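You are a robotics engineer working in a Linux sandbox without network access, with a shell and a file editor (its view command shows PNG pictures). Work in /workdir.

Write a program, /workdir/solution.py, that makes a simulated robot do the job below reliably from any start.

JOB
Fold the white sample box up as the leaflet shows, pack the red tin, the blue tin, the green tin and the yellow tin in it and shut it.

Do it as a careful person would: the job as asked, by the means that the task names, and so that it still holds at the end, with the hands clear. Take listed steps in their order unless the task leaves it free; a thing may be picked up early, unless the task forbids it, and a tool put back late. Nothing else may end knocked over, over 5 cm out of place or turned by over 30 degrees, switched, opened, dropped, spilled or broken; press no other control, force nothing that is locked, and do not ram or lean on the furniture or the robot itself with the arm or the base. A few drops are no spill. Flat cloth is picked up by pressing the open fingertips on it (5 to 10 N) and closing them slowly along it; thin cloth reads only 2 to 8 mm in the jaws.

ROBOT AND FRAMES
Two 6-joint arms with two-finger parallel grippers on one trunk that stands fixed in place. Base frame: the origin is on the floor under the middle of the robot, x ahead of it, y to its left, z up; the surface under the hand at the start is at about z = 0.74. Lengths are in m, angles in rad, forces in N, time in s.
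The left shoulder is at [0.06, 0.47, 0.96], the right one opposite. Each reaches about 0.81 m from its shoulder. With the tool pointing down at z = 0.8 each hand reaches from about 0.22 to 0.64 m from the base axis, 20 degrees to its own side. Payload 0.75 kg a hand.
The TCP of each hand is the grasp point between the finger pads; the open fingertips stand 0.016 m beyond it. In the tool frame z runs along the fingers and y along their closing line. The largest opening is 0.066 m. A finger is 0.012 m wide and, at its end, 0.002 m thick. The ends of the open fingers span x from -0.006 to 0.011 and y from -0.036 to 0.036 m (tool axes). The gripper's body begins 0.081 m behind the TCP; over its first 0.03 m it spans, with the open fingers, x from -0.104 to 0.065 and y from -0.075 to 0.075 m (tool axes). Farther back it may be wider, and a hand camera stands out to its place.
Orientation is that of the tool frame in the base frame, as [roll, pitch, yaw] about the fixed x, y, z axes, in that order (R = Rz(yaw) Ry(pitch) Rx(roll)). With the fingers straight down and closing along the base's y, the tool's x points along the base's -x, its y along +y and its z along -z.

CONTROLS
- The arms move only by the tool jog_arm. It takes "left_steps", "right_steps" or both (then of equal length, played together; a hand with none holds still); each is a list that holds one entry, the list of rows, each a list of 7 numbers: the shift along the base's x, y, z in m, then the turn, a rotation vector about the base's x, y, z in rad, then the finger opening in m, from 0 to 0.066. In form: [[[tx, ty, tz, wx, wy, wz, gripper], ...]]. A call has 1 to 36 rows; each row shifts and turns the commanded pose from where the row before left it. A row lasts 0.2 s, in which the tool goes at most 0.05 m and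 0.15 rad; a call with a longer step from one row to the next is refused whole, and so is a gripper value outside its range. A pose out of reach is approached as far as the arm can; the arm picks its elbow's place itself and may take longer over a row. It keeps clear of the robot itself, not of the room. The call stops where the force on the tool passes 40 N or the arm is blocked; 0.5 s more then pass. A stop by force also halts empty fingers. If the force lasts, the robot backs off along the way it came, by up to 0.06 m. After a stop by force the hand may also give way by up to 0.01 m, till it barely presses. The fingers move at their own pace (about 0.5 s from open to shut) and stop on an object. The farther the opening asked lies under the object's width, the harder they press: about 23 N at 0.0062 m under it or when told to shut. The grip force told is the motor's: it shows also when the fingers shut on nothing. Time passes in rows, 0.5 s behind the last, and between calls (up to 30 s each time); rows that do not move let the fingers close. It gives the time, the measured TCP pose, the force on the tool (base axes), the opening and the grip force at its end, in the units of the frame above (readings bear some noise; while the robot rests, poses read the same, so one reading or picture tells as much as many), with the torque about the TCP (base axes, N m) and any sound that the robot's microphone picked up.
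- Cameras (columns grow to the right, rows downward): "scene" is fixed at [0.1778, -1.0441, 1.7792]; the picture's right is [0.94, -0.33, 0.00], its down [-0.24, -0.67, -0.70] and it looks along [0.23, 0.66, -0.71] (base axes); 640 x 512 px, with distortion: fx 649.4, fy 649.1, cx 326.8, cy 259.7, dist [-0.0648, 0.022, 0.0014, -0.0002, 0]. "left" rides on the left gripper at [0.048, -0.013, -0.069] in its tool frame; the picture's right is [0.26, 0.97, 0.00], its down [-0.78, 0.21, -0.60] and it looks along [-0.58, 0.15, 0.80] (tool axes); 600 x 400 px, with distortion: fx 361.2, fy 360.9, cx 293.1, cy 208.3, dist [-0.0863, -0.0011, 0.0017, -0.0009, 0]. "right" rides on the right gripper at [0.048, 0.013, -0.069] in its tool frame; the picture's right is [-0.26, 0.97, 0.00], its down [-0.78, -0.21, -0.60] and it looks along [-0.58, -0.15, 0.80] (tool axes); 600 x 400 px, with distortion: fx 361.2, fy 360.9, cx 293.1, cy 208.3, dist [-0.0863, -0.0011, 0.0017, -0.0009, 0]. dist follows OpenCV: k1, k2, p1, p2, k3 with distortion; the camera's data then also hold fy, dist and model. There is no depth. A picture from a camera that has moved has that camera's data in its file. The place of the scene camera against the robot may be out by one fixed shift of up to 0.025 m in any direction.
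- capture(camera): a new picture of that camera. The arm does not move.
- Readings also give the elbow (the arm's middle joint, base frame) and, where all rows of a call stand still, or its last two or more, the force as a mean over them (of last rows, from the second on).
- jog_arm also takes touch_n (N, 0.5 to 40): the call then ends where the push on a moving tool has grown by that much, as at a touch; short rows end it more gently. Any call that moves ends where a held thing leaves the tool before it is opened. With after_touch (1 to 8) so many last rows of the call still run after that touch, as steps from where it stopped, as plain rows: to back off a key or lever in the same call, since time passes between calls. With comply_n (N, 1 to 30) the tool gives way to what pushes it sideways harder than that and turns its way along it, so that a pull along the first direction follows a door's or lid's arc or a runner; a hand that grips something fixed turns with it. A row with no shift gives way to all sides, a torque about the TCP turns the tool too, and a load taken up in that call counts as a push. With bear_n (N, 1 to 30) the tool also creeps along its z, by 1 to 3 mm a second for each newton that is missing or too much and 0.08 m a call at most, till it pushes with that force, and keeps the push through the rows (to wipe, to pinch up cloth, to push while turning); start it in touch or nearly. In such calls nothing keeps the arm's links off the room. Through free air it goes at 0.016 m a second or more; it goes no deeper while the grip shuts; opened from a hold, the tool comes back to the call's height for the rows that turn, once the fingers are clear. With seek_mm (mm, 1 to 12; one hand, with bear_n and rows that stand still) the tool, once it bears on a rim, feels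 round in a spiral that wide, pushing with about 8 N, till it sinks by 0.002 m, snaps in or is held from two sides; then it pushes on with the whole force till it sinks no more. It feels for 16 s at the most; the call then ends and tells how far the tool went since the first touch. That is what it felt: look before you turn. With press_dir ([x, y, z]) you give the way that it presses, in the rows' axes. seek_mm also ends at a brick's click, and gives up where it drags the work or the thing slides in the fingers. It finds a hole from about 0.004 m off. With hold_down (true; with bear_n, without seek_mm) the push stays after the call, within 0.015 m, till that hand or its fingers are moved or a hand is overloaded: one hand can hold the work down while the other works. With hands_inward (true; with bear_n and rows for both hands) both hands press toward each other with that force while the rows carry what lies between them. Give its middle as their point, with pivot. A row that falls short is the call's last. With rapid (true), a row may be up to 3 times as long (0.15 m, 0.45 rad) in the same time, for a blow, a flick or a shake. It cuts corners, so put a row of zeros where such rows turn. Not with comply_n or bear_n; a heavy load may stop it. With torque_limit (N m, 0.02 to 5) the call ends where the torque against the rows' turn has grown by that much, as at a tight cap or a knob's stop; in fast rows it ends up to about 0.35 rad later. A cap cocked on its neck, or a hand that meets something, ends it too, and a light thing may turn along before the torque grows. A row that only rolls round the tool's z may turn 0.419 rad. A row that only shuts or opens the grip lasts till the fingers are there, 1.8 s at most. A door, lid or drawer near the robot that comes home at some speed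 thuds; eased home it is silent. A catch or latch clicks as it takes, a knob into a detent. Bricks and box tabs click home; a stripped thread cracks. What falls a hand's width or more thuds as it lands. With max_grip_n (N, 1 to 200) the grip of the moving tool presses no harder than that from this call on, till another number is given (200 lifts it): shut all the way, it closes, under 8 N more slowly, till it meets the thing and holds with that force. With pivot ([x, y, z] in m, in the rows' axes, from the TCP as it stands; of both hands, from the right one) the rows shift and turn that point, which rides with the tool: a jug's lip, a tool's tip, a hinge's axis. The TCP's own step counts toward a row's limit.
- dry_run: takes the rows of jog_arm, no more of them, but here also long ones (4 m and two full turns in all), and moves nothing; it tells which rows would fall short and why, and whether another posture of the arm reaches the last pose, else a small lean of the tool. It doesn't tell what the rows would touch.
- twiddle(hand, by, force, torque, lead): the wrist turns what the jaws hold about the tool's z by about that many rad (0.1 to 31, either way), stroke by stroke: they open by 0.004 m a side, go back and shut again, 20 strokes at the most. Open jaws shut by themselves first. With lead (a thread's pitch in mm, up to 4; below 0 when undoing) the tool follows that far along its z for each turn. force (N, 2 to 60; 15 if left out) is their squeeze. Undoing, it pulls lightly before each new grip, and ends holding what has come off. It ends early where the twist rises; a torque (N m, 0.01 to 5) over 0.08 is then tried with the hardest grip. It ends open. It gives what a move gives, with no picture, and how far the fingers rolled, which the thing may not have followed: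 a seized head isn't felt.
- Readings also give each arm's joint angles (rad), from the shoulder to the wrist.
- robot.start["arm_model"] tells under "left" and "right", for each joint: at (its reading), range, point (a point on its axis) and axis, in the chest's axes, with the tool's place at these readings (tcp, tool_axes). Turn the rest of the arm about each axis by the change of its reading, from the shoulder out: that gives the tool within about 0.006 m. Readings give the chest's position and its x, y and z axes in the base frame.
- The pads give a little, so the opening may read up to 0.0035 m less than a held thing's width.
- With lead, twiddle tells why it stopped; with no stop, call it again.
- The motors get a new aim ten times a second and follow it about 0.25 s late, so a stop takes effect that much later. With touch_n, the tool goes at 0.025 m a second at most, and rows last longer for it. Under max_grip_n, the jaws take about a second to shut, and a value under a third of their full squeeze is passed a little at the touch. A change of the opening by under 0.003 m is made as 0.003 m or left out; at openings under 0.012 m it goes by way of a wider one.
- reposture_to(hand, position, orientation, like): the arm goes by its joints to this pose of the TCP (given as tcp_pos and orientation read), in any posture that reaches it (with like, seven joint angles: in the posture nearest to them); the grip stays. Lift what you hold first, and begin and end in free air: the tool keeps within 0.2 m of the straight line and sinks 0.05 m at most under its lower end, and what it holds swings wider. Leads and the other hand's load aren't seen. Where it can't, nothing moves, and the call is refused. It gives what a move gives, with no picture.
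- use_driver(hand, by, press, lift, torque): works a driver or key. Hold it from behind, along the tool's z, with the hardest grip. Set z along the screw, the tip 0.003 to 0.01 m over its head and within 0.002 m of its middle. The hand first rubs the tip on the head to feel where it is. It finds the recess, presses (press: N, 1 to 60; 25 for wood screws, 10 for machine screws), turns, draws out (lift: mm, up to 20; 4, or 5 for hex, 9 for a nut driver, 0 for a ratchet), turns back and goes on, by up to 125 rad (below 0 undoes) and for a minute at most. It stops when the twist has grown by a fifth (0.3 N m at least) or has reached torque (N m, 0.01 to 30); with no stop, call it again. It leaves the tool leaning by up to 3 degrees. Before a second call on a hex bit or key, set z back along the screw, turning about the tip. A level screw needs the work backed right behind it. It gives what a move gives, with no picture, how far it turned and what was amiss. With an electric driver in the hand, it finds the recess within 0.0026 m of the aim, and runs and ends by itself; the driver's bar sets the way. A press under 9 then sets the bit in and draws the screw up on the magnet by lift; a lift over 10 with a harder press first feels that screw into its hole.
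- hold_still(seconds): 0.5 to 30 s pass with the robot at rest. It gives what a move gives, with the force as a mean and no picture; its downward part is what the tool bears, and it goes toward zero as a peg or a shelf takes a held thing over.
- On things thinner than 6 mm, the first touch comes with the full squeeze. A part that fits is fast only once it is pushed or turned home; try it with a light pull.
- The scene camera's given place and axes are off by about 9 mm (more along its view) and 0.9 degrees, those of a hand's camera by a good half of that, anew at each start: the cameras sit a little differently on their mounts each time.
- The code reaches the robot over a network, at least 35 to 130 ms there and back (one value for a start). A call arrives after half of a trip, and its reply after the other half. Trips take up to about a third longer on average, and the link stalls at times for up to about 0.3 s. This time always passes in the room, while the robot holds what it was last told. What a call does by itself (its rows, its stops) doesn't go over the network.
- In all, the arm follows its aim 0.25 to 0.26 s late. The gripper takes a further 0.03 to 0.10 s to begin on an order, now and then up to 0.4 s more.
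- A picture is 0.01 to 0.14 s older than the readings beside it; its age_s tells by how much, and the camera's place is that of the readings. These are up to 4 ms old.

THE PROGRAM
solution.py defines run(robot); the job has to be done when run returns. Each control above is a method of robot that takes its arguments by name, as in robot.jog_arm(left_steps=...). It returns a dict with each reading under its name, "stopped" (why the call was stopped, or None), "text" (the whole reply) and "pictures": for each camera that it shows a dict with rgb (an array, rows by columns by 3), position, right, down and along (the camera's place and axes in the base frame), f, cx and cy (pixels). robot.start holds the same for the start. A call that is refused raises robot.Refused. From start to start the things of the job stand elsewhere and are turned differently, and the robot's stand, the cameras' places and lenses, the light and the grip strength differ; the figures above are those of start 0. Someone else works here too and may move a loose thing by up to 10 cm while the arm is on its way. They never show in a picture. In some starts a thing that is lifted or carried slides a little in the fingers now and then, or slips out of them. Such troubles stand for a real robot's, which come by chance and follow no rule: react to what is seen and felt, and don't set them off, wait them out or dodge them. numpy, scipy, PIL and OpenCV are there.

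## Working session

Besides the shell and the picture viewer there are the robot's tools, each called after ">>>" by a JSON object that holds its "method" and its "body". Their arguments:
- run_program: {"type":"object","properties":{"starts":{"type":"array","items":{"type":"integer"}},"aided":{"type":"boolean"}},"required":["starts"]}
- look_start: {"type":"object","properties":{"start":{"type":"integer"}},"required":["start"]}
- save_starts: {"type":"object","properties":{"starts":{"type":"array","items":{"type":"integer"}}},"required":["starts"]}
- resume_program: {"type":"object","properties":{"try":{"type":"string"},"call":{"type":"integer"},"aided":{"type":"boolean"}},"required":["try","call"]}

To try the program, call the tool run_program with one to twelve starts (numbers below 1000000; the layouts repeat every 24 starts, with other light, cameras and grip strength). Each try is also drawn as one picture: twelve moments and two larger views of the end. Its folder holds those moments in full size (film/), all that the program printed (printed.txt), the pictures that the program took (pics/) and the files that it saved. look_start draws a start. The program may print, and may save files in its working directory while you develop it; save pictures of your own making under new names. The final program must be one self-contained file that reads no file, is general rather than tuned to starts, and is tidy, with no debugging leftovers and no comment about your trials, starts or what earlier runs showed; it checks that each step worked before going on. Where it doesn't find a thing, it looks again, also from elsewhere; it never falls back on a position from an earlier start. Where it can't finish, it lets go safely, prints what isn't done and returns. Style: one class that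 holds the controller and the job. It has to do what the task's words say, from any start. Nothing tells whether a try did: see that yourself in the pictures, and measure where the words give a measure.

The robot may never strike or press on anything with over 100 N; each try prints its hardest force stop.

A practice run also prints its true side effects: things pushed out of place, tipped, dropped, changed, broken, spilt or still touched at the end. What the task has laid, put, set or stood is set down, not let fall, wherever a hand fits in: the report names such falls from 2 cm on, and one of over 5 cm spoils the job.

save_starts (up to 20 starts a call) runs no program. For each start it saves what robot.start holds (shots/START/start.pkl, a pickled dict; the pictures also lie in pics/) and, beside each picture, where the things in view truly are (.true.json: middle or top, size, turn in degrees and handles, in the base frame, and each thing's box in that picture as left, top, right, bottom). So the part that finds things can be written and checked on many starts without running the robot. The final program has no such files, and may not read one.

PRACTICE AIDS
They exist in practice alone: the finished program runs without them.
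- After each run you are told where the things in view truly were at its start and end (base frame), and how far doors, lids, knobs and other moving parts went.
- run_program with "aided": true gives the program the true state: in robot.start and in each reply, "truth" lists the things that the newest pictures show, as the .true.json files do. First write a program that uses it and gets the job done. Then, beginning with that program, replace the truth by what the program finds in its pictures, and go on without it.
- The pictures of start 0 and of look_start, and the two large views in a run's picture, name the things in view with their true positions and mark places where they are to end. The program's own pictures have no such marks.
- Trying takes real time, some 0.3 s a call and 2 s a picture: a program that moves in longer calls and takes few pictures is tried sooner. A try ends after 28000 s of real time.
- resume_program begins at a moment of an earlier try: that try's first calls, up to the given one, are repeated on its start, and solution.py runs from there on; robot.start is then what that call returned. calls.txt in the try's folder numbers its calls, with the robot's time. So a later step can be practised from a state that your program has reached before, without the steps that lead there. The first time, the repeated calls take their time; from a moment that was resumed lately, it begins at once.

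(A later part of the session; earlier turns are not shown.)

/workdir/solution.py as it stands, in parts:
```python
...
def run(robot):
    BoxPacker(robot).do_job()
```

```bash
cd /workdir; cat dev/see.py
```

```text
    # ------------------------------------------------------------------ the box's shape

    def build_blank(self):
        """Lists the panels, and sample points along their edges."""
        def mirrored(outline):
            return [(-x, y) for x, y in outline[::-1]]

        self.names, self.parents, self.creases, self.outlines = [], [], [], []
        for name, parent, (x, y), (ax, ay), outline in BLANK:
            if name.endswith("*"):
                kinds = ((" right", x, ay, outline), (" left", -x, -ay, mirrored(outline)))
            else:
                kinds = (("", x, ay, outline + mirrored(outline)),)
            for suffix, crease_x, axis_y, corners in kinds:
                self.parents.append(self.names.index(parent.replace("*", suffix)) if parent else None)
                self.names.append(name.replace("*", suffix))
                self.creases.append((np.array([crease_x, y, 0]) / 1000, np.array([ax, axis_y, 0.0]) if parent else Z))
                self.outlines.append(np.array(corners, np.float32) / 1000)
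        self.carries = np.eye(len(self.names), dtype=bool)
        for panel in range(len(self.names) - 1, 0, -1):
            self.carries[self.parents[panel]] |= self.carries[panel]
        inner = self.names.index("inner")
        solid = list(enumerate(self.outlines)) + [(inner, np.float32(tab) / 1000) for tab in (TAB, mirrored(TAB))]
        holes = [(0, np.float32(slot) / 1000) for slot in (SLOT, mirrored(SLOT))]
        samples = []
        for number, (panel, corners) in enumerate(solid + holes):
            for a, b in zip(corners, np.roll(corners, -1, 0)):
                count = max(int(np.linalg.norm(b - a) / 0.004), 1)
                out = self.unit([b[1] - a[1], a[0] - b[0]])
                for share in (np.arange(count) + 0.5) / count:
                    point = a + share * (b - a)
                    beside = [other for other, shape in solid if number < len(solid)
                              and cv2.pointPolygonTest(shape, tuple(point + 0.0005 * out), False) > 0]
                    if not beside:
                        samples += [[*point, face * CARD / 2, *out, 0, panel, panel] for face in (1, -1)]
                    elif panel not in beside:
                        samples.append([*point, -CARD / 2, *out, 0, panel, beside[0]])
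        samples = np.array(samples)
        self.edge_point, self.edge_out = samples[:, :3], samples[:, 3:6]
        self.edge_panel, self.edge_beside = samples[:, 6:].T.astype(int)
        grid = np.stack(np.meshgrid(np.arange(-0.12, 0.13, 0.015), np.arange(-0.155, 0.3, 0.015), 0), -1).reshape(-1, 3)
        owner, inside = np.nonzero([self.outside(panel, grid) < 0 for panel in range(len(self.names))])
        outer = self.edge_point[:, 2] < 0
        self.card_point = np.r_[self.edge_point[outer] * [1, 1, 0], grid[inside]]
        self.card_panel = np.r_[self.edge_panel[outer], owner]

    def panels(self, fold=None):
        """Origin and axes that take each panel from the flat blank to its place, for one set of angles or many.

        The floor's angle turns the whole box.
        """
        fold = self.fold if fold is None else fold
        turns = Rotation.from_rotvec((fold[..., None] * np.array(self.creases)[:, 1]).reshape(-1, 3))
        turns = turns.as_matrix().reshape(*fold.shape, 3, 3)
        origins, axes = [self.box_place + 0 * fold[..., :1]], [self.box_axes @ turns[..., 0, :, :]]
        for panel, parent in list(enumerate(self.parents))[1:]:
            axes.append(axes[parent] @ turns[..., panel, :, :])
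            origins.append(origins[parent] + (axes[parent] - axes[panel]) @ self.creases[panel][0])
        return np.stack(origins, -2), np.stack(axes, -3)

    def outside(self, panel, points):
        """How far points in a panel's plane lie outside its outline; negative within."""
        corners = self.outlines[panel]
        along = np.roll(corners, -1, 0) - corners
        normals = self.unit(np.c_[along[:, 1], -along[:, 0]])
        return (points[..., :2] @ normals.T - (corners * normals).sum(1)).max(-1)

    def at(self, x, y, z):
        """A point given in mm from the middle of the box's floor, z from the table."""
        return self.box_place + self.box_axes @ (np.array([x, y, z]) / 1000 - Z * CARD / 2)

    def in_box(self, point):
        """A point of the room in mm from the middle of the box's floor."""
        return (point - self.box_place) @ self.box_axes * 1000

    def folded(self, angles):
        """The creases' angles with those of some panels, given by name in degrees, replaced."""
        fold = self.fold.copy()
        for name, degrees in angles.items():
            fold[self.names.index(name)] = np.radians(degrees)
        return fold

    def panel_pose(self, name, degrees):
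        """Origin and axes of a panel with its own crease, or with those named, folded by so many degrees."""
        angles = degrees if isinstance(degrees, dict) else {} if degrees is None else {name: degrees}
        return [part[self.names.index(name)] for part in self.panels(self.folded(angles))]

    def on(self, name, point, degrees=None):
        """Where a point of a panel lies that is given in mm as on the flat blank."""
        origin, axes = self.panel_pose(name, degrees)
        return origin + axes @ np.array(point) / 1000

    def panel_axes(self, name, degrees=None):
        return self.panel_pose(name, degrees)[1]

    def face(self, name, degrees=None):
        """The way that a panel's inside faces."""
        return self.panel_axes(name, degrees)[:, 2]

    def angle(self, name):
        return np.degrees(self.fold[self.names.index(name)])

    def expect(self, angles):
        self.fold = self.folded(angles)

    def box_yaw(self):
        return np.arctan2(self.box_axes[1, 0], self.box_axes[0, 0])

    # ------------------------------------------------------------------ pictures

    @staticmethod
    def project(view, points):
        """Pixels of points in the room."""
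        place, axes = view["pose"]
        local = (points - place) @ axes
        x, y = (local[..., k] / np.maximum(local[..., 2], 1e-4) for k in (0, 1))
        k1, k2, p1, p2, _ = view["dist"]
        x, y = np.clip(x, -1.3, 1.3), np.clip(y, -1.0, 1.0)
        r2 = x * x + y * y
        gain = 1 + k1 * r2 + k2 * r2 * r2
        return np.stack([(x * gain + 2 * p1 * x * y + p2 * (r2 + 2 * x * x)) * view["f"] + view["cx"],
                         (y * gain + 2 * p2 * x * y + p1 * (r2 + 2 * y * y)) * view["fy"] + view["cy"]], -1)

    @staticmethod
    def pick(image, pixels, beyond=0):
        """Values of an image at an array of pixels (rows of lists of them)."""
        pixels = pixels.astype(np.float32)
        return cv2.remap(image, pixels[..., 0], pixels[..., 1], cv2.INTER_LINEAR, borderValue=beyond)

    def snap(self, hand):
        return self.make_view(hand, self.call("capture", camera=hand)["pictures"][hand])

    def make_view(self, hand, picture):
        """A hand camera's picture with its true pose, how white and how like card it is, and what the hands hide."""
        view = dict(picture, hand=hand, q=self.joints(hand), pose=self.camera(hand),
                    opening=self.reading[hand + "_grip_width"])
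        rgb = picture["rgb"].astype(np.float32)
        white = cv2.GaussianBlur(rgb.min(2), (0, 0), 0.7)
        white /= np.percentile(white, 97)
        rgb = cv2.GaussianBlur(rgb, (0, 0), 0.7)
        bright = rgb[white > 0.6]
        rgb /= np.median(bright[np.argsort(bright[:, 0] / bright[:, 2])[:len(bright) // 5]], axis=0)
        rgb /= np.percentile(rgb.min(2), 97)
        pale = np.minimum(rgb[..., 2] / (rgb[..., 0] + 0.01), 1.1)
        dark = cv2.morphologyEx(np.uint8(rgb.max(2) < 0.5) & self.hands_mask(view), cv2.MORPH_OPEN, np.ones((7, 7)))
        return dict(view, colour=rgb, white=white, pale=pale, card=np.sqrt(rgb.min(2)) * pale ** 2,
                    hidden=cv2.dilate(dark, np.ones((11, 11))))

    def hands_mask(self, view):
        """Roughly where the hands and the other forearm show in a view."""
        other = OTHER[view["hand"]]
        place, axes = self.tip(view["hand"], view["q"])
        own = self.hand_points((place, axes * [1.4, 1, 1]), view["opening"] - 0.008)[0]
        fingers, body = self.hand_points(self.tip(other), self.grip[other])
        forearm = (np.linspace(*self.links(other, self.joints(other))[:2], 7)[:, None]
                   + 0.06 * np.array([X, Y, Z, -X, -Y, -Z]))
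        mask = np.zeros(view["rgb"].shape[:2], np.uint8)
        for part in (own[::2], own[1::2], fingers[::2], fingers[1::2], body[::3], body[1::3], body[2::3], *forearm):
            part = part[(part - view["pose"][0]) @ view["pose"][1][:, 2] > 0.005]
            if len(part):
                cv2.fillConvexPoly(mask, cv2.convexHull(np.int32(self.project(view, part))), 1)
        return cv2.dilate(mask, np.ones((25, 25)))

    def edges(self, view, chosen=slice(None), fold=None, shift=0 * Z):
        """Chosen points on the box's edges in a view; fold and shift may hold many sets of angles and shifts.

        Returns their places and pixels, the ways in which the card ends, if they show, and if its cut face does.
        """
        fold = self.fold if fold is None else fold
        origins, axes = self.panels(fold)
        origins, eye = origins + shift[..., None, :], view["pose"][0]
        panel, beside, flat = self.edge_panel[chosen], self.edge_beside[chosen], self.edge_point[chosen]
        own = axes[..., panel, :, :]
        points = origins[..., panel, :] + np.einsum("...ij,...j->...i", own, flat)
        out, normal = np.einsum("...ij,...j->...i", own, self.edge_out[chosen]), own[..., 2] * np.sign(flat[:, 2:])
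        cut, face = ((self.unit(eye - points) * way).sum(-1) for way in (out, normal))
        bent = np.abs(fold[..., np.maximum(panel, beside)]) * (panel != beside)
        points = points + out * np.minimum(bent, 1.6)[..., None] * CARD / 8  # a crease bulges
        outline = (bent > 0.7) & (((eye - origins) * axes[..., 2]).sum(-1) > 0)[..., beside]
        lit = (bent > 1.1) & (normal[..., 2] > 0.8)  # a face turned up is brighter than the wall under it
        shows = np.where(panel == beside, (face > 0.2) | (cut > 0.5), (face > 0.1) & (outline | lit))
        faint = np.where(panel == beside, cut < 0.3, outline)  # such an edge does not show against other card
        for other in range(len(self.names)):
            origin, frame = origins[..., other, None, :], axes[..., other, :, :]
            near, far = np.broadcast_arrays((eye - origin) @ frame, (points - origin) @ frame)
            depth = near[..., 2] / (near[..., 2] - far[..., 2] + 1e-12)
            met = shows & (depth > 0) & (depth < 1 + faint) & (panel != other) & (beside != other)
            shows[met] = self.outside(other, near[met] + (far[met] - near[met]) * depth[met, None]) > 0.001
        pixels = self.project(view, points)
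        across = self.unit(self.project(view, points + 1e-4 * np.cross(normal, out)) - pixels)[..., ::-1] * [1, -1]
        off = self.project(view, points + 1e-4 * np.where(cut[..., None] > 0.3, -normal, out)) - pixels
        shows &= np.all((pixels > 4) & (pixels < np.array(view["hidden"].shape[::-1]) - 5), axis=-1)
        shows[shows] = view["hidden"][tuple(np.int32(pixels[shows] + 0.5).T[::-1])] == 0
        return points, pixels, across * np.sign((off * across).sum(-1, keepdims=True)), shows, cut > 0.7

    def match_edges(self, view, image, reach, chosen=slice(None)):
        """Pairs the edge points that show with the nearest ends of card in one of a view's images.

        Returns their places, panels, the pixels found, the ways across the edges, and whether each was found.
        """
        points, pixels, across, shows, _ = self.edges(view, chosen)
        offsets = np.arange(-reach - 2, reach + 2.01, 0.5)
        spots = pixels[:, None] + offsets[:, None] * across[:, None]
        profile = np.mean([self.pick(view[image], spots + aside * across[:, None, ::-1] * [1, -1])
                           for aside in (-2, 0, 2)], axis=0)[shows]
        clear = (self.pick(view["hidden"], spots, 1) == 0)[shows]
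        offsets, drop = offsets[2:-2], (profile[:, :-4] - profile[:, 4:]) * clear[:, 4:]
        peak = (drop >= np.roll(drop, 1, 1)) & (drop > np.roll(drop, -1, 1)) & (np.abs(offsets) <= reach)
        merit = (peak & (drop > 0.04)) * np.minimum(drop, 0.15) * np.exp(-0.5 * (offsets / reach) ** 2)
        best = merit.argmax(1)
        before, here, after = (drop[np.arange(len(best)), best + k] for k in (-1, 0, 1))
        offset = offsets[best] + np.clip(0.25 * (before - after) / (before - 2 * here + after - 1e-9), -1, 1)
        return (points[shows], self.edge_panel[chosen][shows], pixels[shows] + offset[:, None] * across[shows],
                across[shows], merit.max(1) > 0)

    def edge_misses(self, view, points, panel, found, across):
        """By how many pixels edge points miss, and how that changes with the camera, the box and its creases."""
        origins, axes = self.panels()
        pixels = self.project(view, points)
        slope = np.stack([((self.project(view, points + 1e-5 * way) - pixels) * across).sum(1) / 1e-5
                          for way in (X, Y, Z)], 1)
        box = [slope, np.cross(points - self.box_place, slope)]
        for k, (point, axis) in list(enumerate(self.creases))[1:]:
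            lever = points - origins[k] - axes[k] @ point
            box.append(np.cross(lever, slope) @ (axes[k] @ axis) * self.carries[k, panel])
        return (((pixels - found) * across).sum(1), -np.c_[slope, np.cross(points - view["pose"][0], slope)],
                np.column_stack(box))

    def fit_box(self, views, image, reaches, shift, lift, bend=0, slack=0, chosen=slice(None)):
        """Fits the box's pose and creases, and the cameras' poses, to some views.

        shift, lift and bend say how far the box may have slid, risen and folded (m, m, rad per crease), slack how
        far a camera may lie off (m). Returns for each panel how many of its edge points show, and how many agree.
        """
        size = 5 + len(self.names)
        spread = np.r_[shift, shift, lift, lift * 8, lift * 8, shift * 8, np.broadcast_to(bend, self.fold.shape)[1:],
                       np.tile(np.repeat([slack, 5 * slack], 3), len(views))] + 1e-7
        total = np.zeros(len(spread))
        for view, astray in zip(views, total[size:].reshape(-1, 2, 3)):
            place, axes = self.camera(view["hand"], view["q"])
            astray[:] = view["pose"][0] - place, self.turn_vector(view["pose"][1] @ axes.T)
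        for reach in reaches:
            parts = []
            for number, view in enumerate(views):
                *match, good = self.match_edges(view, image, reach, chosen)
                miss, camera, box = self.edge_misses(view, *match)
                parts.append((match[1], good, miss, np.c_[box, np.kron(np.eye(len(views))[number], camera)]))
            panel, good, miss, jacobian = map(np.concatenate, zip(*parts))
            step = np.zeros(len(spread))
            for scale in np.maximum(reach / np.array([2.0, 3.0, 4.0, 5.0]), 0.8):
                weight = good * 0.2 / scale ** 2 / (1 + ((miss + jacobian @ step) / scale) ** 2) ** 2
                step = -np.linalg.solve(jacobian.T @ (weight[:, None] * jacobian) + np.diag(spread ** -2.0),
                                        jacobian.T @ (weight * miss) + total / spread ** 2)
            total += step
            self.box_place, self.box_axes = self.box_place + step[:3], self.turn(step[3:6]) @ self.box_axes
            self.fold = self.fold + np.r_[0, step[6:size]]
            for view, (move, twist) in zip(views, step[size:].reshape(-1, 2, 3)):
                view["pose"] = (view["pose"][0] + move, self.turn(twist) @ view["pose"][1])
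        agrees = good & (np.abs(miss + jacobian @ step) < 1.2)
        return [np.bincount(panel, count, len(self.names)) for count in (None, agrees)]

    @staticmethod
    def edge_evidence(view):
        """How surely each pixel lies where card ends, for each of 16 directions, and on a thin brown cut face."""
        x, y = np.meshgrid(np.arange(-7, 8.0), np.arange(-7, 8.0))
        drops = []
        for angle in np.arange(16) * np.pi / 8:
            across, along = x * np.cos(angle) + y * np.sin(angle), y * np.cos(angle) - x * np.sin(angle)
            kernel = -across * np.exp(-0.5 * (across ** 2 + (along / 2.5) ** 2))
            drops.append(cv2.filter2D(view["card"], -1, 2 * kernel / np.abs(kernel).sum()))
        drops = np.array(drops)
        beside_card = cv2.dilate(cv2.blur(view["card"], (3, 3)), np.ones((7, 7))) > 0.45
        brown = cv2.morphologyEx(cv2.blur(view["pale"], (3, 3)), cv2.MORPH_BLACKHAT, np.ones((11, 11)))
        return np.clip(np.r_[drops * (drops > 0.85 * drops.max(0)) * beside_card, [1.5 * brown]] / 0.12 - 0.25, 0, 1)

    def support(self, view, chosen, folds, shifts, blur):
        """How well a view bears out the chosen edge points for each of many sets of angles and shifts."""
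        evidence = np.array([cv2.dilate(layer, np.ones((blur, blur))) for layer in view["evidence"]])
        scores = []
        for part in np.array_split(np.arange(len(folds)), len(folds) * len(chosen) // 30000 + 1):
            _, pixels, across, shows, cut = self.edges(view, chosen, folds[part], shifts[part])
            column, row = np.int32(pixels[shows] + 0.5).T
            direction = np.int32(np.round(np.arctan2(*across[shows].T[::-1]) * 8 / np.pi))
            found = evidence[direction % 16, row, column] * np.where(cut[shows], evidence[16, row, column], 1)
            scores.append(np.bincount(np.nonzero(shows)[0], found - 0.4, len(part)))
        return np.concatenate(scores)

    def search(self, views, chosen, ranges, blur=3, trust=5):
        """Tries all combinations of some creases' angles (degrees) and shifts "x" and "y" (mm), and takes the best.

        trust tells how many edge points it takes to outweigh one radian's change from the expected angles.
        """
        grids = np.meshgrid(*(np.arange(low, high + 0.1, step) for low, high, step in ranges.values()))
        folds, shifts = np.tile(self.fold, (grids[0].size, 1)), np.zeros((grids[0].size, 3))
        for name, grid in zip(ranges, grids):
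            if name in self.names:
                folds[:, self.names.index(name)] = np.radians(grid.ravel())
            else:
                shifts[:, "xy".index(name)] = grid.ravel() / 1000
        for every, kept in ((7, 60), (1, 1)):
            support = sum(self.support(view, np.flatnonzero(chosen)[::every], folds, shifts, blur) for view in views)
            best = np.argsort(trust * np.abs(folds - self.fold).sum(1) - every * support)[:kept]
            folds, shifts = folds[best], shifts[best]
        self.box_place, self.box_axes = self.box_place + shifts[0], self.box_axes @ self.turn(Z * folds[0, 0])
        self.fold = np.r_[0, folds[0, 1:]]

    def carried(self, names):
        """Which panels move with those named."""
        return self.carries[[self.names.index(name) for name in names]].any(0)

    def refit(self, views, touched, far, trust):
        """Fits the box to some views: its place, near or far from where it was, and the creases that were touched."""
        firm = ~self.carried(touched)[self.edge_panel]
        self.box_place, self.box_axes = np.r_[self.box_place[:2], TABLE + CARD / 2], self.turn(Z * self.box_yaw())
        for view in views:
            view["pose"] = self.camera(view["hand"], view["q"])
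        if far:
            self.expect(dict.fromkeys(touched, 0))
            self.search(views, firm, {"x": (-120, 120, 8), "y": (-120, 120, 8), "floor": (-45, 45, 3)}, 11)
        self.search(views, firm, {"x": (-15, 15, 3), "y": (-15, 15, 3), "floor": (-6, 6, 1.2)})
        self.fit_box(views, "card", (6, 4, 3), 0.01, 0.0005, 0.01, 0.001, firm)
        for ranges in CREASE_SEARCHES:
            if set(ranges) & set(touched):
                later = [name for name in touched if self.names.index(name) > self.names.index([*ranges][-1])]
                self.search(views, ~self.carried(later)[self.edge_panel], ranges, trust=trust)
        bend = np.where([name in touched for name in self.names], 0.25, 0.05)
        return self.fit_box(views, "card", (6, 4, 3, 2, 2), 0.005, 0.0005, bend, 0.001)

    def recognise(self, views):
        """Fits the box to some views, ever more freely, and keeps the best fit; returns whether that is a good one."""
        best = before = (0, self.box_place, self.box_axes, self.fold)
        for view in views:
            view["evidence"] = self.edge_evidence(view)
        searches = [(self.touched, False, trust) for trust in (50, 5) if self.touched]
        for touched, far, trust in [((), False, 5), *searches, (self.touched, True, 5)]:
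            if far and best[0]:
                break
            _, self.box_place, self.box_axes, self.fold = before
            for handicap in (20, 35):
                showing, agreeing = self.refit(views, touched, far, trust)
                merit = agreeing.sum() - 0.7 * showing.sum() - handicap
                if merit > best[0]:
                    best = merit, self.box_place, self.box_axes, self.fold
                amiss = tuple(itertools.compress(self.names, agreeing + 8 < 0.5 * showing))
                if "floor" in amiss or set(amiss) <= set(self.touched):
                    break
                touched, far = touched + amiss, False
        _, self.box_place, self.box_axes, self.fold = best
        return best[0] > 0

    def find_blank(self, view, yaws):
        """Searches the whole table for the flat blank; returns how well its shape matches."""
        cell = 0.004
        xs, ys = np.meshgrid(np.arange(-0.1, 1.0, cell), np.arange(-0.55, 0.6, cell))
        pixels = self.project(view, np.stack([xs, ys, np.full_like(xs, TABLE + CARD)], -1))
        seen = self.pick(view["hidden"], pixels, 1) == 0
        pale = self.pick(view["pale"], pixels)
        bright = seen & (self.pick(view["white"], pixels) > 0.5)
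        if bright.sum() < 500:
            return 0.0
        limit = cv2.threshold(np.uint8(pale[bright] * 200), 0, 1, cv2.THRESH_OTSU)[0] / 200
        evidence = np.float32(np.where(bright & (pale > limit), 1, -1) * seen)
        best = (0.0,)
        for yaw in yaws:
            shape = np.zeros((171, 171), np.uint8)
            for outline in self.outlines:
                corners = outline @ self.turn(Z * yaw)[:2, :2].T / cell + 85
                cv2.fillPoly(shape, [np.round(corners * 16).astype(np.int32)], 1, shift=4)
            pattern = 2 * np.float32(shape) - cv2.dilate(shape, np.ones((9, 9)))
            _, score, _, (column, row) = cv2.minMaxLoc(cv2.matchTemplate(evidence, pattern, cv2.TM_CCORR))
            best = max(best, (score / np.abs(pattern).sum(), xs[0, column + 85], ys[row + 85, 0], yaw))
        if best[0] > 0:
            self.box_place = np.array([best[1], best[2], TABLE + CARD / 2])
            self.box_axes = self.turn(Z * best[3])
        return best[0]

    def find_cloth(self, views):
        """Places beyond the blank that all views show blue, and how far each lies from the blank."""
        xs, ys = np.meshgrid(np.arange(0.45, 0.8, 0.004), np.arange(-0.15, 0.25, 0.004))
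        places = np.stack([xs, ys, np.full_like(xs, TABLE + CARD)], -1)
        blue, seen = np.zeros((2, *xs.shape))
        for view in views:
            colours = self.pick(cv2.GaussianBlur(view["colour"], (0, 0), 1.3), self.project(view, places))
            lit = colours.max(2) > 0.3
            blue += lit & (colours[..., 2] > 1.4 * colours[..., 0])
            seen += lit
        places = places[(blue > 1) & (blue > 0.75 * seen)]
        flat = self.in_box(places) / 1000
        return places, np.min([self.outside(panel, flat) for panel in range(len(self.names))], axis=0)

    # ------------------------------------------------------------------ calibration

    def fit_mount(self, hand, views):
        """Finds the camera's place on the hand from the outline of the open fingers."""
        shade = np.max([view["rgb"].max(2) for view in views], axis=0).astype(np.float32)
        shade = cv2.GaussianBlur(shade / np.percentile(shade, 80), (0, 0), 0.7)
        points, along = [], []
        for side in (1, -1):
            y = views[0]["opening"] / 2 - 0.0002
            for start, way, lengths, sense in (([0.0087, y + 0.003, TIP[2]], [0.195, 0.454, -1], (0.002, 0.022), 1),
                                               ([-0.0008, y, TIP[2]], [-0.377, 0.107, -1], (0.002, 0.022), -1),
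                                               ([-0.0008, y, TIP[2]], X, (0.002, 0.0075), 1)):
                for length in np.linspace(*lengths, 8):
                    points.append((start + length * np.array(way)) * [1, side, 1])
                    along.append(np.array(way) * [1, side, 1] * side * sense)
        points, along = np.array(points), np.array(along)
        lens = dict(views[0], pose=(CAMERA_PLACE[hand], self.turn(CAMERA_TURN[hand])))

        def outline(shift):
            here = self.project(lens, points - shift)
            return here, self.unit(self.project(lens, points + 1e-5 * along - shift) - here)[..., ::-1] * [1, -1]

        shifts = np.array(list(itertools.product(np.arange(-0.021, 0.022, 0.0015), repeat=3)))
        here, across = outline(shifts[:, None])
        contrast = self.pick(shade, here + 7 * across).clip(0, 0.7) - self.pick(shade, here - 7 * across, 1)
        shift = shifts[contrast.sum(1).argmax()]
        for reach in (12, 7, 4):
            here, across = outline(shift)
            offsets = np.arange(-reach - 3, reach + 3, 0.25)
            profile = self.pick(shade, here[:, None] + offsets[:, None] * across[:, None], 1)
            found = here + offsets[12 + (profile[:, 16:-8] - profile[:, 8:-16]).argmax(1), None] * across
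            shift = least_squares(lambda s: ((outline(s)[0] - found) * across).sum(1), shift,
                                  loss="soft_l1", f_scale=reach / 8, x_scale=0.001).x
        return shift

    def sight_blank(self, view, turn):
        """Finds the flat blank in a view, where it was or turned by up to so many degrees; notes its edges there."""
        view["pose"] = self.camera(view["hand"], view["q"])
        yaws, upper = self.box_yaw() + np.radians(np.arange(-turn, turn, 3)), self.edge_point[:, 2] > 0
        for search in (False, True):
            if search and self.find_blank(view, yaws) < 0.1:
                break
            showing, agreeing = self.fit_box([view], "white", (20, 14, 9, 6, 4, 3, 2), 0.05, 0.02, chosen=upper)
            if agreeing.sum() > max(80, 0.72 * showing.sum()):
                points, _, found, across, good = self.match_edges(view, "white", 2, upper)
                view["marks"] = (points[good] - self.box_place) @ self.box_axes, found[good], across[good]
                return True
        return False

    def fit_arms(self, views, mounts):
        """Finds both arms' true geometry and the blank's pose; returns each view's share of edge points that fit."""
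        size = len(ARM_SPREAD)
        centre = np.zeros((2, size))
        centre[:, 11:14] = mounts
        spread = ARM_SPREAD.copy()
        spread[11:14] = 0.0003
        levers = np.array([TIP - CAMERA_PLACE[hand] for hand in HANDS])

        def misses(values):
            arms, (x, y, yaw) = values[3:3 + 2 * size].reshape(2, size), values[:3]
            plays = values[3 + 2 * size:].reshape(-1, 6)
            prior = arms - centre
            prior[:, 11:14] += np.cross(arms[:, 14:17], levers)
            parts = []
            for view, play in zip(views, plays):
                points, found, across = view["marks"]
                pose = self.camera(view["hand"], view["q"] + play, arms[HANDS.index(view["hand"])])
                pixels = self.project(dict(view, pose=pose), points @ self.turn(Z * yaw).T + [x, y, TABLE + CARD / 2])
                parts.append(((pixels - found) * across).sum(1) / 1.5)
            return parts + [(prior / spread).ravel(), (plays / np.repeat([0.001, 0.003], 3)).ravel()]

        guess = np.r_[self.box_place[:2], self.box_yaw(), centre.ravel(), np.zeros(6 * len(views))]
        values = least_squares(lambda v: np.concatenate(misses(v)), guess, x_scale=0.01, max_nfev=10, ftol=1e-4).x
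        self.calibration = dict(zip(HANDS, values[3:3 + 2 * size].reshape(2, size)))
        self.box_place = np.array([*values[:2], TABLE + CARD / 2])
        self.box_axes = self.turn(Z * values[2])
        return [np.mean(np.abs(part) < 0.7) for part in misses(values)[:len(views)]]

    def calibrate(self, views):
        """Calibrates the arms on those views of the flat blank that agree; returns whether they are enough."""
        mounts = [self.fit_mount(hand, [view for view in views if view["hand"] == hand]) for hand in HANDS]
        for hand, mount in zip(HANDS, mounts):
            if not self.calibration[hand].any():
                self.calibration[hand][11:14] = mount
        for _ in range(2):
            box, good = (self.box_place, self.box_axes), []
            for view in views:
                if self.sight_blank(view, 18):
                    good.append(view)
                self.box_place, self.box_axes = box
            while good and min(shares := self.fit_arms(good, mounts)) < 0.8:
                del good[int(np.argmin(shares))]
        return all(sum(view["hand"] == hand for view in good) > len(views) / 4 for hand in HANDS)
```

```bash
cd /workdir; cat > dev/tp.py <<'E'
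import sys,glob,cv2,numpy as np
def tp(run):
    d='/workdir/runs/'+run.replace('_','_start')
    C=[l.split() for l in open(d+'/calls.txt')]; C=[(int(c[0]),float(c[1])) for c in C if c[3]=='capture']
    P=sorted(p for p in glob.glob(d+'/pics/*.png') if not p.split('/')[-1].startswith('000'))
    assert len(P)==len(C),(len(P),len(C))
    return [(n,t,p) for (n,t),p in zip(C,P)]
if __name__=='__main__':
    a=sys.argv; L=[x for x in tp(a[1]) if int(a[2])<=x[0]<=int(a[3])]; nc=int(a[4]); sc=float(a[5]); I=[]
    for n,t,p in L:
        i=cv2.resize(cv2.imread(p),None,fx=sc,fy=sc,interpolation=cv2.INTER_AREA); cv2.putText(i,f'{n} {t:.0f}s',(3,14),0,.5,(0,255,255),1); I.append(i)
    while len(I)%nc: I.append(0*I[0])
    cv2.imwrite('/workdir/v/a.png',np.vstack([np.hstack(I[k:k+nc]) for k in range(0,len(I),nc)]))
E
python3 dev/tp.py 071_79 295 381 4 0.6
```

```text
(no output)
```

View /workdir/v/a.png

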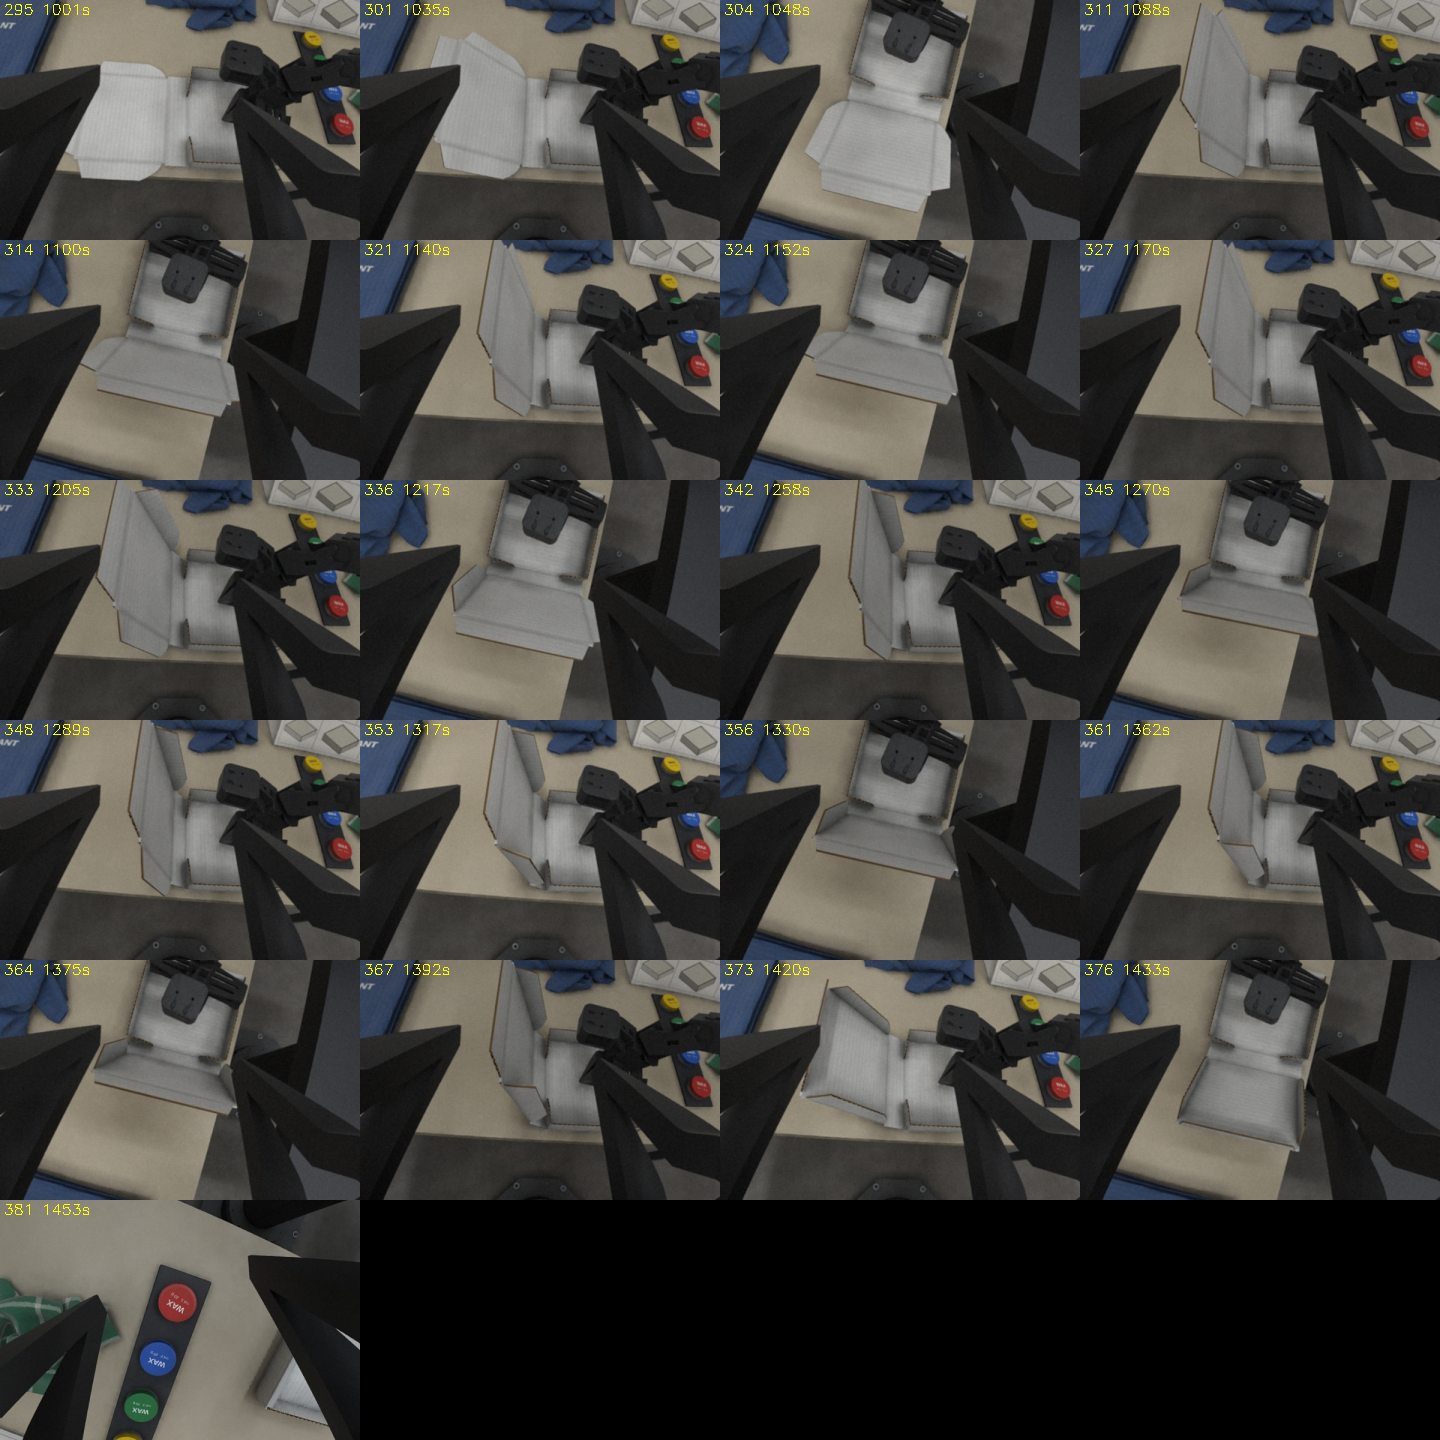

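```bash
cd /workdir; python3 dev/tp.py 071_79 455 499 4 0.6; ls runs/071_start79/film
```

```text
00_0s.png
01_51s.png
02_121s.png
03_176s.png
04_266s.png
05_382s.png
06_616s.png
07_871s.png
08_1077s.png
09_1266s.png
10_1579s.png
11_1806s.png
```

View /workdir/v/a.png

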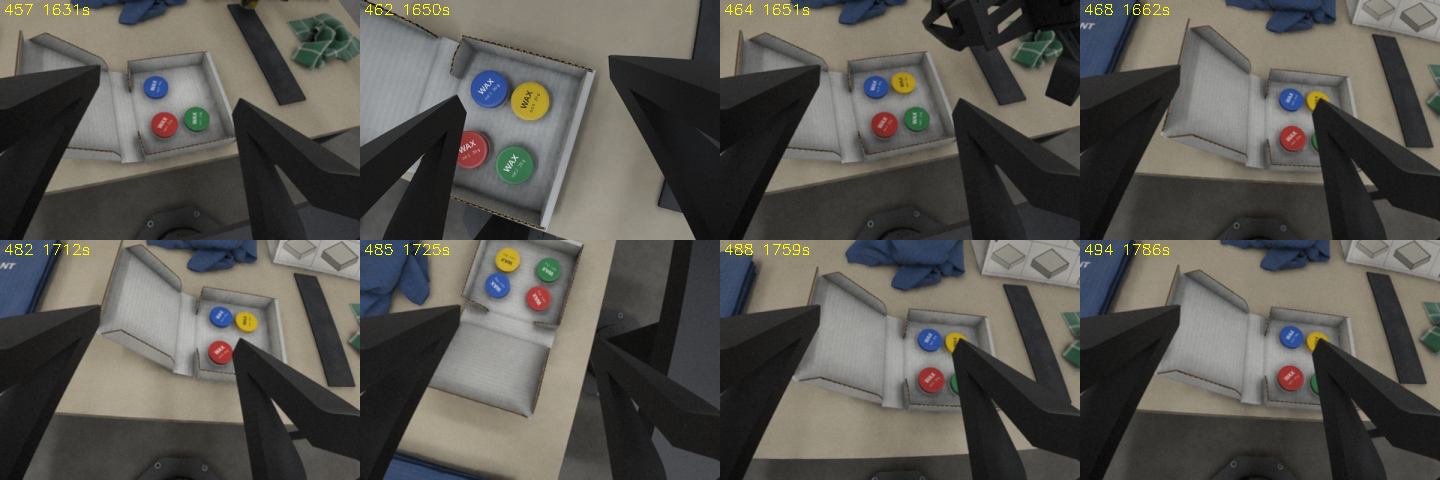

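```bash
cd /workdir; cat dev/plan.py
```

```text
    # ------------------------------------------------------------------ keeping clear

    def hand_distance(self, points, pose, opening):
        """Least distances of points from a hand's fingers and from its body."""
        local = (points - pose[0]) @ pose[1]
        x, y, back = np.abs(local[:, 0]), np.abs(local[:, 1]) - opening / 2, -local[:, 2]
        fingers = np.max([-back, back - 0.09, 0.936 * (x - 0.005 - 0.377 * back), x - 0.03,
                          0.92 * (y - 0.002 - 0.42 * back), y - 0.028, -y], axis=0)
        beyond = np.abs(local[:, None] - BODY[:, 0]) - BODY[:, 1]
        body = np.linalg.norm(np.maximum(beyond, 0), axis=2) + np.minimum(beyond.max(2), 0)
        return fingers.min(), body.min()

    @staticmethod
    def hand_points(pose, opening):
        """Points spread over a hand's fingers and over its body."""
        fingers = [[a * (0.005 + 0.377 * back), b * (opening / 2 + 0.002 + 0.4 * back), -back]
                   for back in (0, 0.02, 0.04, 0.065) for a in (-1, 1) for b in (-1, 1)]
        grid = np.stack(np.meshgrid(np.linspace(-1, 1, 5), np.linspace(-1, 1, 5), (-1, 0, 1)), -1).reshape(-1, 1, 3)
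        body = (BODY[:, 0] + grid * BODY[:, 1]).reshape(-1, 3)
        return pose[0] + fingers @ pose[1].T, pose[0] + body @ pose[1].T

    def card_points(self, moving=None):
        """Points on the box's edges and faces, but for a panel that is being moved and those that it carries."""
        origins, axes = self.panels()
        keep = ~self.carries[self.names.index(moving), self.card_panel] if moving else slice(None)
        panel = self.card_panel[keep]
        return origins[panel] + np.einsum("nij,nj->ni", axes[panel], self.card_point[keep])

    def arm_gap(self, q, grip):
        """Distance between the two arms, for joint angles and openings by hand."""
        poses = {hand: self.tip(hand, q[hand]) for hand in HANDS}
        forearms = {hand: np.linspace(*self.links(hand, q[hand])[:2], 9) for hand in HANDS}
        gaps = [np.linalg.norm(forearms["left"][:, None] - forearms["right"], axis=2).min() - 0.08]
        for hand, other in OTHER.items():
            points = np.vstack(self.hand_points(poses[other], grip[other]))
            gaps += [*self.hand_distance(points, poses[hand], grip[hand]),
                     min(self.hand_distance(forearms[other], poses[hand], grip[hand])) - 0.04]
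        return min(gaps)

    def room_gap(self, points):
        """Distance of points from the table, the cloths around the work, the robot's stand and the leaflet."""
        x, y, z = points.T
        cloths = np.maximum(np.minimum(0.32 - np.abs(y), np.maximum(0.57 - x, -0.17 - y)), z - 0.79)
        return min((z - TABLE).min(), cloths.min(), np.maximum(x - 0.178, z - 0.86).min(),
                   np.max([0.82 * (self.leaflet_foot - x + 0.7 * (z - TABLE)), y + 0.12, z - 1.01], axis=0).min())

    def free_gap(self, hand, q, grip, card):
        """How far a hand that is on its way stays from all else."""
        pose = self.tip(hand, q)
        other = OTHER[hand]
        return min(*self.hand_distance(card, pose, grip), self.room_gap(np.vstack(self.hand_points(pose, grip))),
                   self.arm_gap({hand: q, other: self.joints(other)}, {hand: grip, other: self.grip[other]}) - 0.005)

    def ease(self, hand, place, axes, grip, card):
        """The least room, in m, that the joints and the hand's body have at a pose for work."""
        q, other = self.joints_for(hand, place, axes), OTHER[hand]
        room = 0.15 * self.joint_room(q)
        if room < 0:
            return room
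        return min(room, self.room_gap(self.hand_points((place, axes), grip)[1]),
                   self.hand_distance(card, (place, axes), grip)[1],
                   self.arm_gap({hand: q, other: self.joints(other)}, {hand: grip, other: self.grip[other]}))

    def around(self, azimuth, tilt, spread=(40, 15)):
        """Tool axes near a wish (degrees, in the box's axes), the nearest first."""
        steps = [np.arange(-(reach // size), reach // size + 1) * size for reach, size in zip(spread, (10, 5))]
        changes = sorted(itertools.product(*steps), key=lambda change: np.hypot(change[0] / 10, change[1] / 5))
        return [self.turn(Z * self.box_yaw()) @ self.pointing(azimuth + a, tilt + t) for a, t in changes]

    def choose(self, hand, wishes, path, moving=None, enough=0.012):
        """The first of the wished tool axes, or its half turn, that leaves the hand room all along path(axes)."""
        card, best = self.card_points(moving), (0.0, None)
        for wish in wishes:
            for axes in (wish, wish * [-1, -1, 1]):
                room = np.inf
                for pose in path(axes):
                    room = min(room, self.ease(hand, *pose[:3], card))
                    if room <= best[0]:
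                        break
                else:
                    best = (room, axes)
            if best[0] > enough:
                break
        if best[1] is None:
            raise Hemmed(f"the {hand} hand has no room for its work")
        return best[1]

    def route(self, hand, end, grip):
        """Joint-angle stations of a free way to the joint angles end."""
        start, card, wide = self.goal[hand], self.card_points(), max(grip, self.grip[hand])

        def raised(q, height, back):
            place, axes = self.tip(hand, q)
            place, outward = place + max(height - place[2], 0) * Z, self.unit((place - SHOULDER[hand]) * [1, 1, 0])
            for nearer in np.arange(back, back + 0.15, 0.005):
                up = self.joints_for(hand, place - nearer * outward, axes)
                if up[2] > min(q[2], BENT) - 0.05:
                    break
            return np.clip(up, JOINT_LOW, JOINT_HIGH)

        enough = min(0.025, *(self.free_gap(hand, q, wide, card) - 0.003 for q in (start, end)))
        best = (-np.inf, None)
        for height, back in ((0.82, 0), (0.87, 0), (0.87, 0.08), (0.93, 0), (0.93, 0.16), (1.0, 0.05), (1.02, 0.2)):
            stations = [raised(start, height, 0), raised(start, height, back), raised(end, height, back),
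                        raised(end, height, 0), end]
            gap = min(self.free_gap(hand, q, wide, card) for a, b in zip([start] + stations, stations)
                      for q in np.linspace(a, b, int(np.abs((b - a) * [3, 3, 2, 1, 1, 0.7]).max() / 0.1) + 2)[1:])
            if gap > best[0]:
                best = (gap, stations)
            if gap >= enough:
                break
        if best[0] < min(enough, 0.003):
            raise Hemmed(f"no free way for the {hand} hand")
        return [b for a, b in zip([start] + best[1], best[1]) if np.abs(b - a).max() > 1e-4] or [end]

    def travel(self, hand, place, axes, grip=None):
        """Takes a hand through free air to a pose."""
        grip = self.grip[hand] if grip is None else grip
        end = self.joints_for(hand, place, axes)
        if self.joint_room(end) < -0.02:
            raise Hemmed(f"a place is out of the {hand} hand's reach")
        self.drive({hand: self.swing(hand, self.route(hand, end, grip), grip)}, rest=1)

    def park(self, hand):
        """Lets go of the box, and takes the hand out of the other one's way."""
        if self.force[hand].any():
            self.lift_off(hand, 0.07)
        place = np.array([0.33, 0.38 * SIDE[hand], 1.02])
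        if np.linalg.norm(self.tip(hand)[0] - place) > 0.03:
            self.travel(hand, place, self.pointing(-20 * SIDE[hand], 10), OPEN)

    def clear(self):
        for hand in sorted(HANDS, key=lambda hand: (self.force[hand].any(), -SIDE[hand] * self.tip(hand)[0][1])):
            self.park(hand)
```

```bash
cd /workdir; awk '$2>780' runs/071_start91/calls.txt | awk '{printf "%s:%d%s ", $1,$2,substr($4,1,1)}'; echo; for r in runs/054_* runs/058_*; do echo -n "$r "; grep -A6 'STEP 21' $r/notes.txt | grep -o 'back=[0-9]* \|lid=[0-9]* \|flap=[0-9]* ' | head -3 | tr -d '\n'; echo -n ' | before flap: '; grep -A6 'STEP 15' $r/notes.txt | grep -o 'back=[0-9]* \|lid=[0-9]* ' | head -2 | tr -d '\n'; echo; done
```

```text
233:783j 234:791j 235:793j 236:798j 237:798c 238:804j 239:804c 240:810j 241:810c 242:818j 243:826j 244:834j 245:836j 246:840j 247:840c 248:843j 249:843c 250:851j 251:853j 252:856j 253:856c 254:861j 255:863j 256:864j 257:867j 258:867c 259:872j 260:880j 261:886j 262:890j 263:890c 264:893j 265:893c 266:906j 267:913j 268:921j 269:923j 270:927j 271:927c 272:930j 273:930c 274:942j 275:949j 276:953j 277:953r 278:954r 279:957j 280:960j 281:967j 282:968j 283:976j 284:977j 285:979j 286:982j 287:984j 288:985r 289:986r 290:988j 291:991j 292:995j 293:995c 294:998j 295:998c 296:1009j 297:1017j 298:1020j 299:1023j 300:1031j 301:1032j 302:1040j 303:1041j 304:1042j 305:1045j 306:1048j 307:1050j 308:1052j 309:1054j 310:1055j 311:1060j 312:1060c 313:1062j 314:1062c 315:1073j 316:1081j 317:1082r 318:1083r 319:1086j 320:1089j 321:1097j 322:1098j 323:1106j 324:1107j 325:1108j 326:1111j 327:1114j 328:1116j 329:1118j 330:1120j 331:1121j 332:1125j 333:1125c 334:1128j 335:1128c 336:1139j 337:1147j 338:1148r 339:1149r 340:1152j 341:1155j 342:1164j 343:1165j 344:1172j 345:1173j 346:1174j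 347:1177j 348:1180j 349:1182j 350:1184j 351:1185j 352:1187j 353:1191j 354:1191c 355:1194j 356:1194c 357:1206j 358:1214j 359:1215r 360:1216r 361:1219j 362:1222j 363:1230j 364:1231j 365:1232j 366:1234j 367:1237j 368:1239j 369:1240j 370:1241r 371:1242r 372:1245j 373:1249j 374:1249c 375:1251j 376:1251c 377:1263j 378:1272j 379:1273r 380:1274r 381:1275j 382:1276r 383:1277r 384:1280j 385:1283j 386:1290j 387:1291j 388:1299j 389:1300j 390:1302j 391:1305j 392:1307j 393:1310j 394:1312j 395:1313j 396:1315j 397:1319j 398:1319c 399:1321j 400:1321c 401:1332j 402:1340j 403:1341r 404:1342r 405:1345j 406:1348j 407:1356j 408:1357j 409:1358j 410:1361j 411:1363j 412:1366j 413:1368j 414:1369j 415:1371j 416:1375j 417:1375c 418:1377j 419:1377c 420:1388j 421:1390j 422:1394j 423:1398j 424:1398c 425:1403j 426:1408j 427:1411j 428:1418j 429:1422j 430:1426j 431:1426c 432:1430j 433:1432j 434:1433j 435:1436j 436:1436c 437:1442j 438:1451j 439:1451r 440:1452r 441:1455j 442:1458j 443:1466j 444:1467j 445:1475j 446:1476j 447:1483j 448:1485j 449:1486j 450:1489j 451:1492j 452:1494j 453:1497j 454:1498j 455:1499j 456:1504j 457:1504c 458:1506j 459:1506c 460:1516j 461:1525j 462:1525r 463:1526r 464:1530j 465:1532j 466:1540j 467:1541j 468:1542j 469:1545j 470:1548j 471:1550j 472:1552j 473:1554j 474:1555j 475:1560j 476:1560c 477:1562j 478:1562c 479:1575j 480:1582j 481:1585j 482:1588j 483:1591j 484:1592r 485:1592r 486:1595j 487:1598j 488:1602j 489:1606j 490:1606c 491:1608j 492:1608c 493:1633j 494:1641j 495:1644j 496:1647j 497:1654j 498:1661j 499:1664j 500:1668j 501:1668c 502:1672j 503:1674j 504:1675j 505:1678j 506:1678c 507:1684j 508:1693j 509:1696j 510:1699j 511:1707j 512:1708j 513:1709j 514:1712j 515:1714j 516:1717j 517:1719j 518:1720j 519:1722j 520:1726j 521:1726c 522:1729j 523:1729c 524:1739j 525:1747j 526:1748r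 527:1748r 528:1752j 529:1755j 530:1763j 531:1764j 532:1765j 533:1768j 534:1770j 535:1772j 536:1772r 537:1773r 538:1775j 539:1778j 540:1783j 541:1783c 542:1785j 543:1785c 544:1795j 545:1804j 546:1805r 547:1806r 548:1809j 549:1812j 550:1820j 551:1821j 552:1823j 553:1825j 554:1828j 555:1831j 556:1833j 557:1834j 558:1836j 559:1840j 560:1840c 561:1843j 562:1843c 563:1852j 564:1860j 565:1863j 566:1864r 567:1865r 568:1866j 569:1874j 570:1875j 571:1878j 572:1880j 573:1883j 574:1885j 575:1886j 576:1888j 577:1892j 578:1892c 579:1895j 580:1895c 581:1905j 582:1913j 583:1916j 584:1919j 585:1927j 586:1929j 587:1930j 588:1933j 589:1935j 590:1938j 591:1939j 592:1940r 593:1941r 594:1944j 595:1948j 596:1948c 597:1950j 598:1950c 599:1960j 600:1968j 601:1971j 602:1974j 603:1982j 604:1983j 605:1984j 606:1987j 607:1989j 608:1990r 609:1991r 610:1992j 611:1995j 612:2000j 613:2000c 614:2002j 615:2002c 616:2022j 617:2024j 618:2029j 
runs/054_start1  | before flap: 
runs/054_start10  | before flap: 
runs/054_start24  | before flap: 
runs/054_start31  | before flap: 
runs/054_start36  | before flap: 
runs/054_start37  | before flap: 
runs/054_start38  | before flap: 
runs/054_start39  | before flap: 
runs/054_start40  | before flap: 
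runs/054_start42  | before flap: 
runs/054_start43  | before flap: 
runs/054_start47  | before flap: 
runs/058_start49 back=27 lid=24 flap=66  | before flap: back=45 lid=27 
runs/058_start51 back=28 lid=22 flap=66  | before flap: back=46 back=46 
runs/058_start52 back=28 flap=66 lid=21  | before flap: back=46 lid=28 
runs/058_start53 back=29 lid=21 flap=66  | before flap: back=46 back=46 
runs/058_start54 back=27 flap=66 lid=20  | before flap: back=46 back=46 
runs/058_start56 back=27 lid=23 flap=66  | before flap: back=46 back=46 
runs/058_start57 back=30 lid=21 flap=66  | before flap: back=46 back=46 
runs/058_start59  | before flap: back=46 back=46 
runs/058_start65 back=29 flap=66 lid=22  | before flap: back=46 back=46 
runs/058_start68 back=28 lid=19 flap=65  | before flap: back=46 lid=28 
runs/058_start69 back=26 lid=22 flap=66  | before flap: back=45 back=45 
runs/058_start70  | before flap: grep: runs/054_start1/notes.txt: No such file or directory
grep: runs/054_start1/notes.txt: No such file or directory
grep: runs/054_start10/notes.txt: No such file or directory
grep: runs/054_start10/notes.txt: No such file or directory
grep: runs/054_start24/notes.txt: No such file or directory
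grep: runs/054_start24/notes.txt: No such file or directory
grep: runs/054_start31/notes.txt: No such file or directory
grep: runs/054_start31/notes.txt: No such file or directory
grep: runs/054_start36/notes.txt: No such file or directory
grep: runs/054_start36/notes.txt: No such file or directory
grep: runs/054_start37/notes.txt: No such file or directory
grep: runs/054_start37/notes.txt: No such file or directory
grep: runs/054_start38/notes.txt: No such file or directory
grep: runs/054_start38/notes.txt: No such file or directory
grep: runs/054_start40/notes.txt: No such file or directory
grep: runs/054_start40/notes.txt: No such file or directory
grep: runs/054_start42/notes.txt: No such file or directory
grep: runs/054_start42/notes.txt: No such file or directory
grep: runs/054_start43/notes.txt: No such file or directory
grep: runs/054_start43/notes.txt: No such file or directory
grep: runs/054_start47/notes.txt: No such file or directory
grep: runs/054_start47/notes.txt: No such file or directory
```

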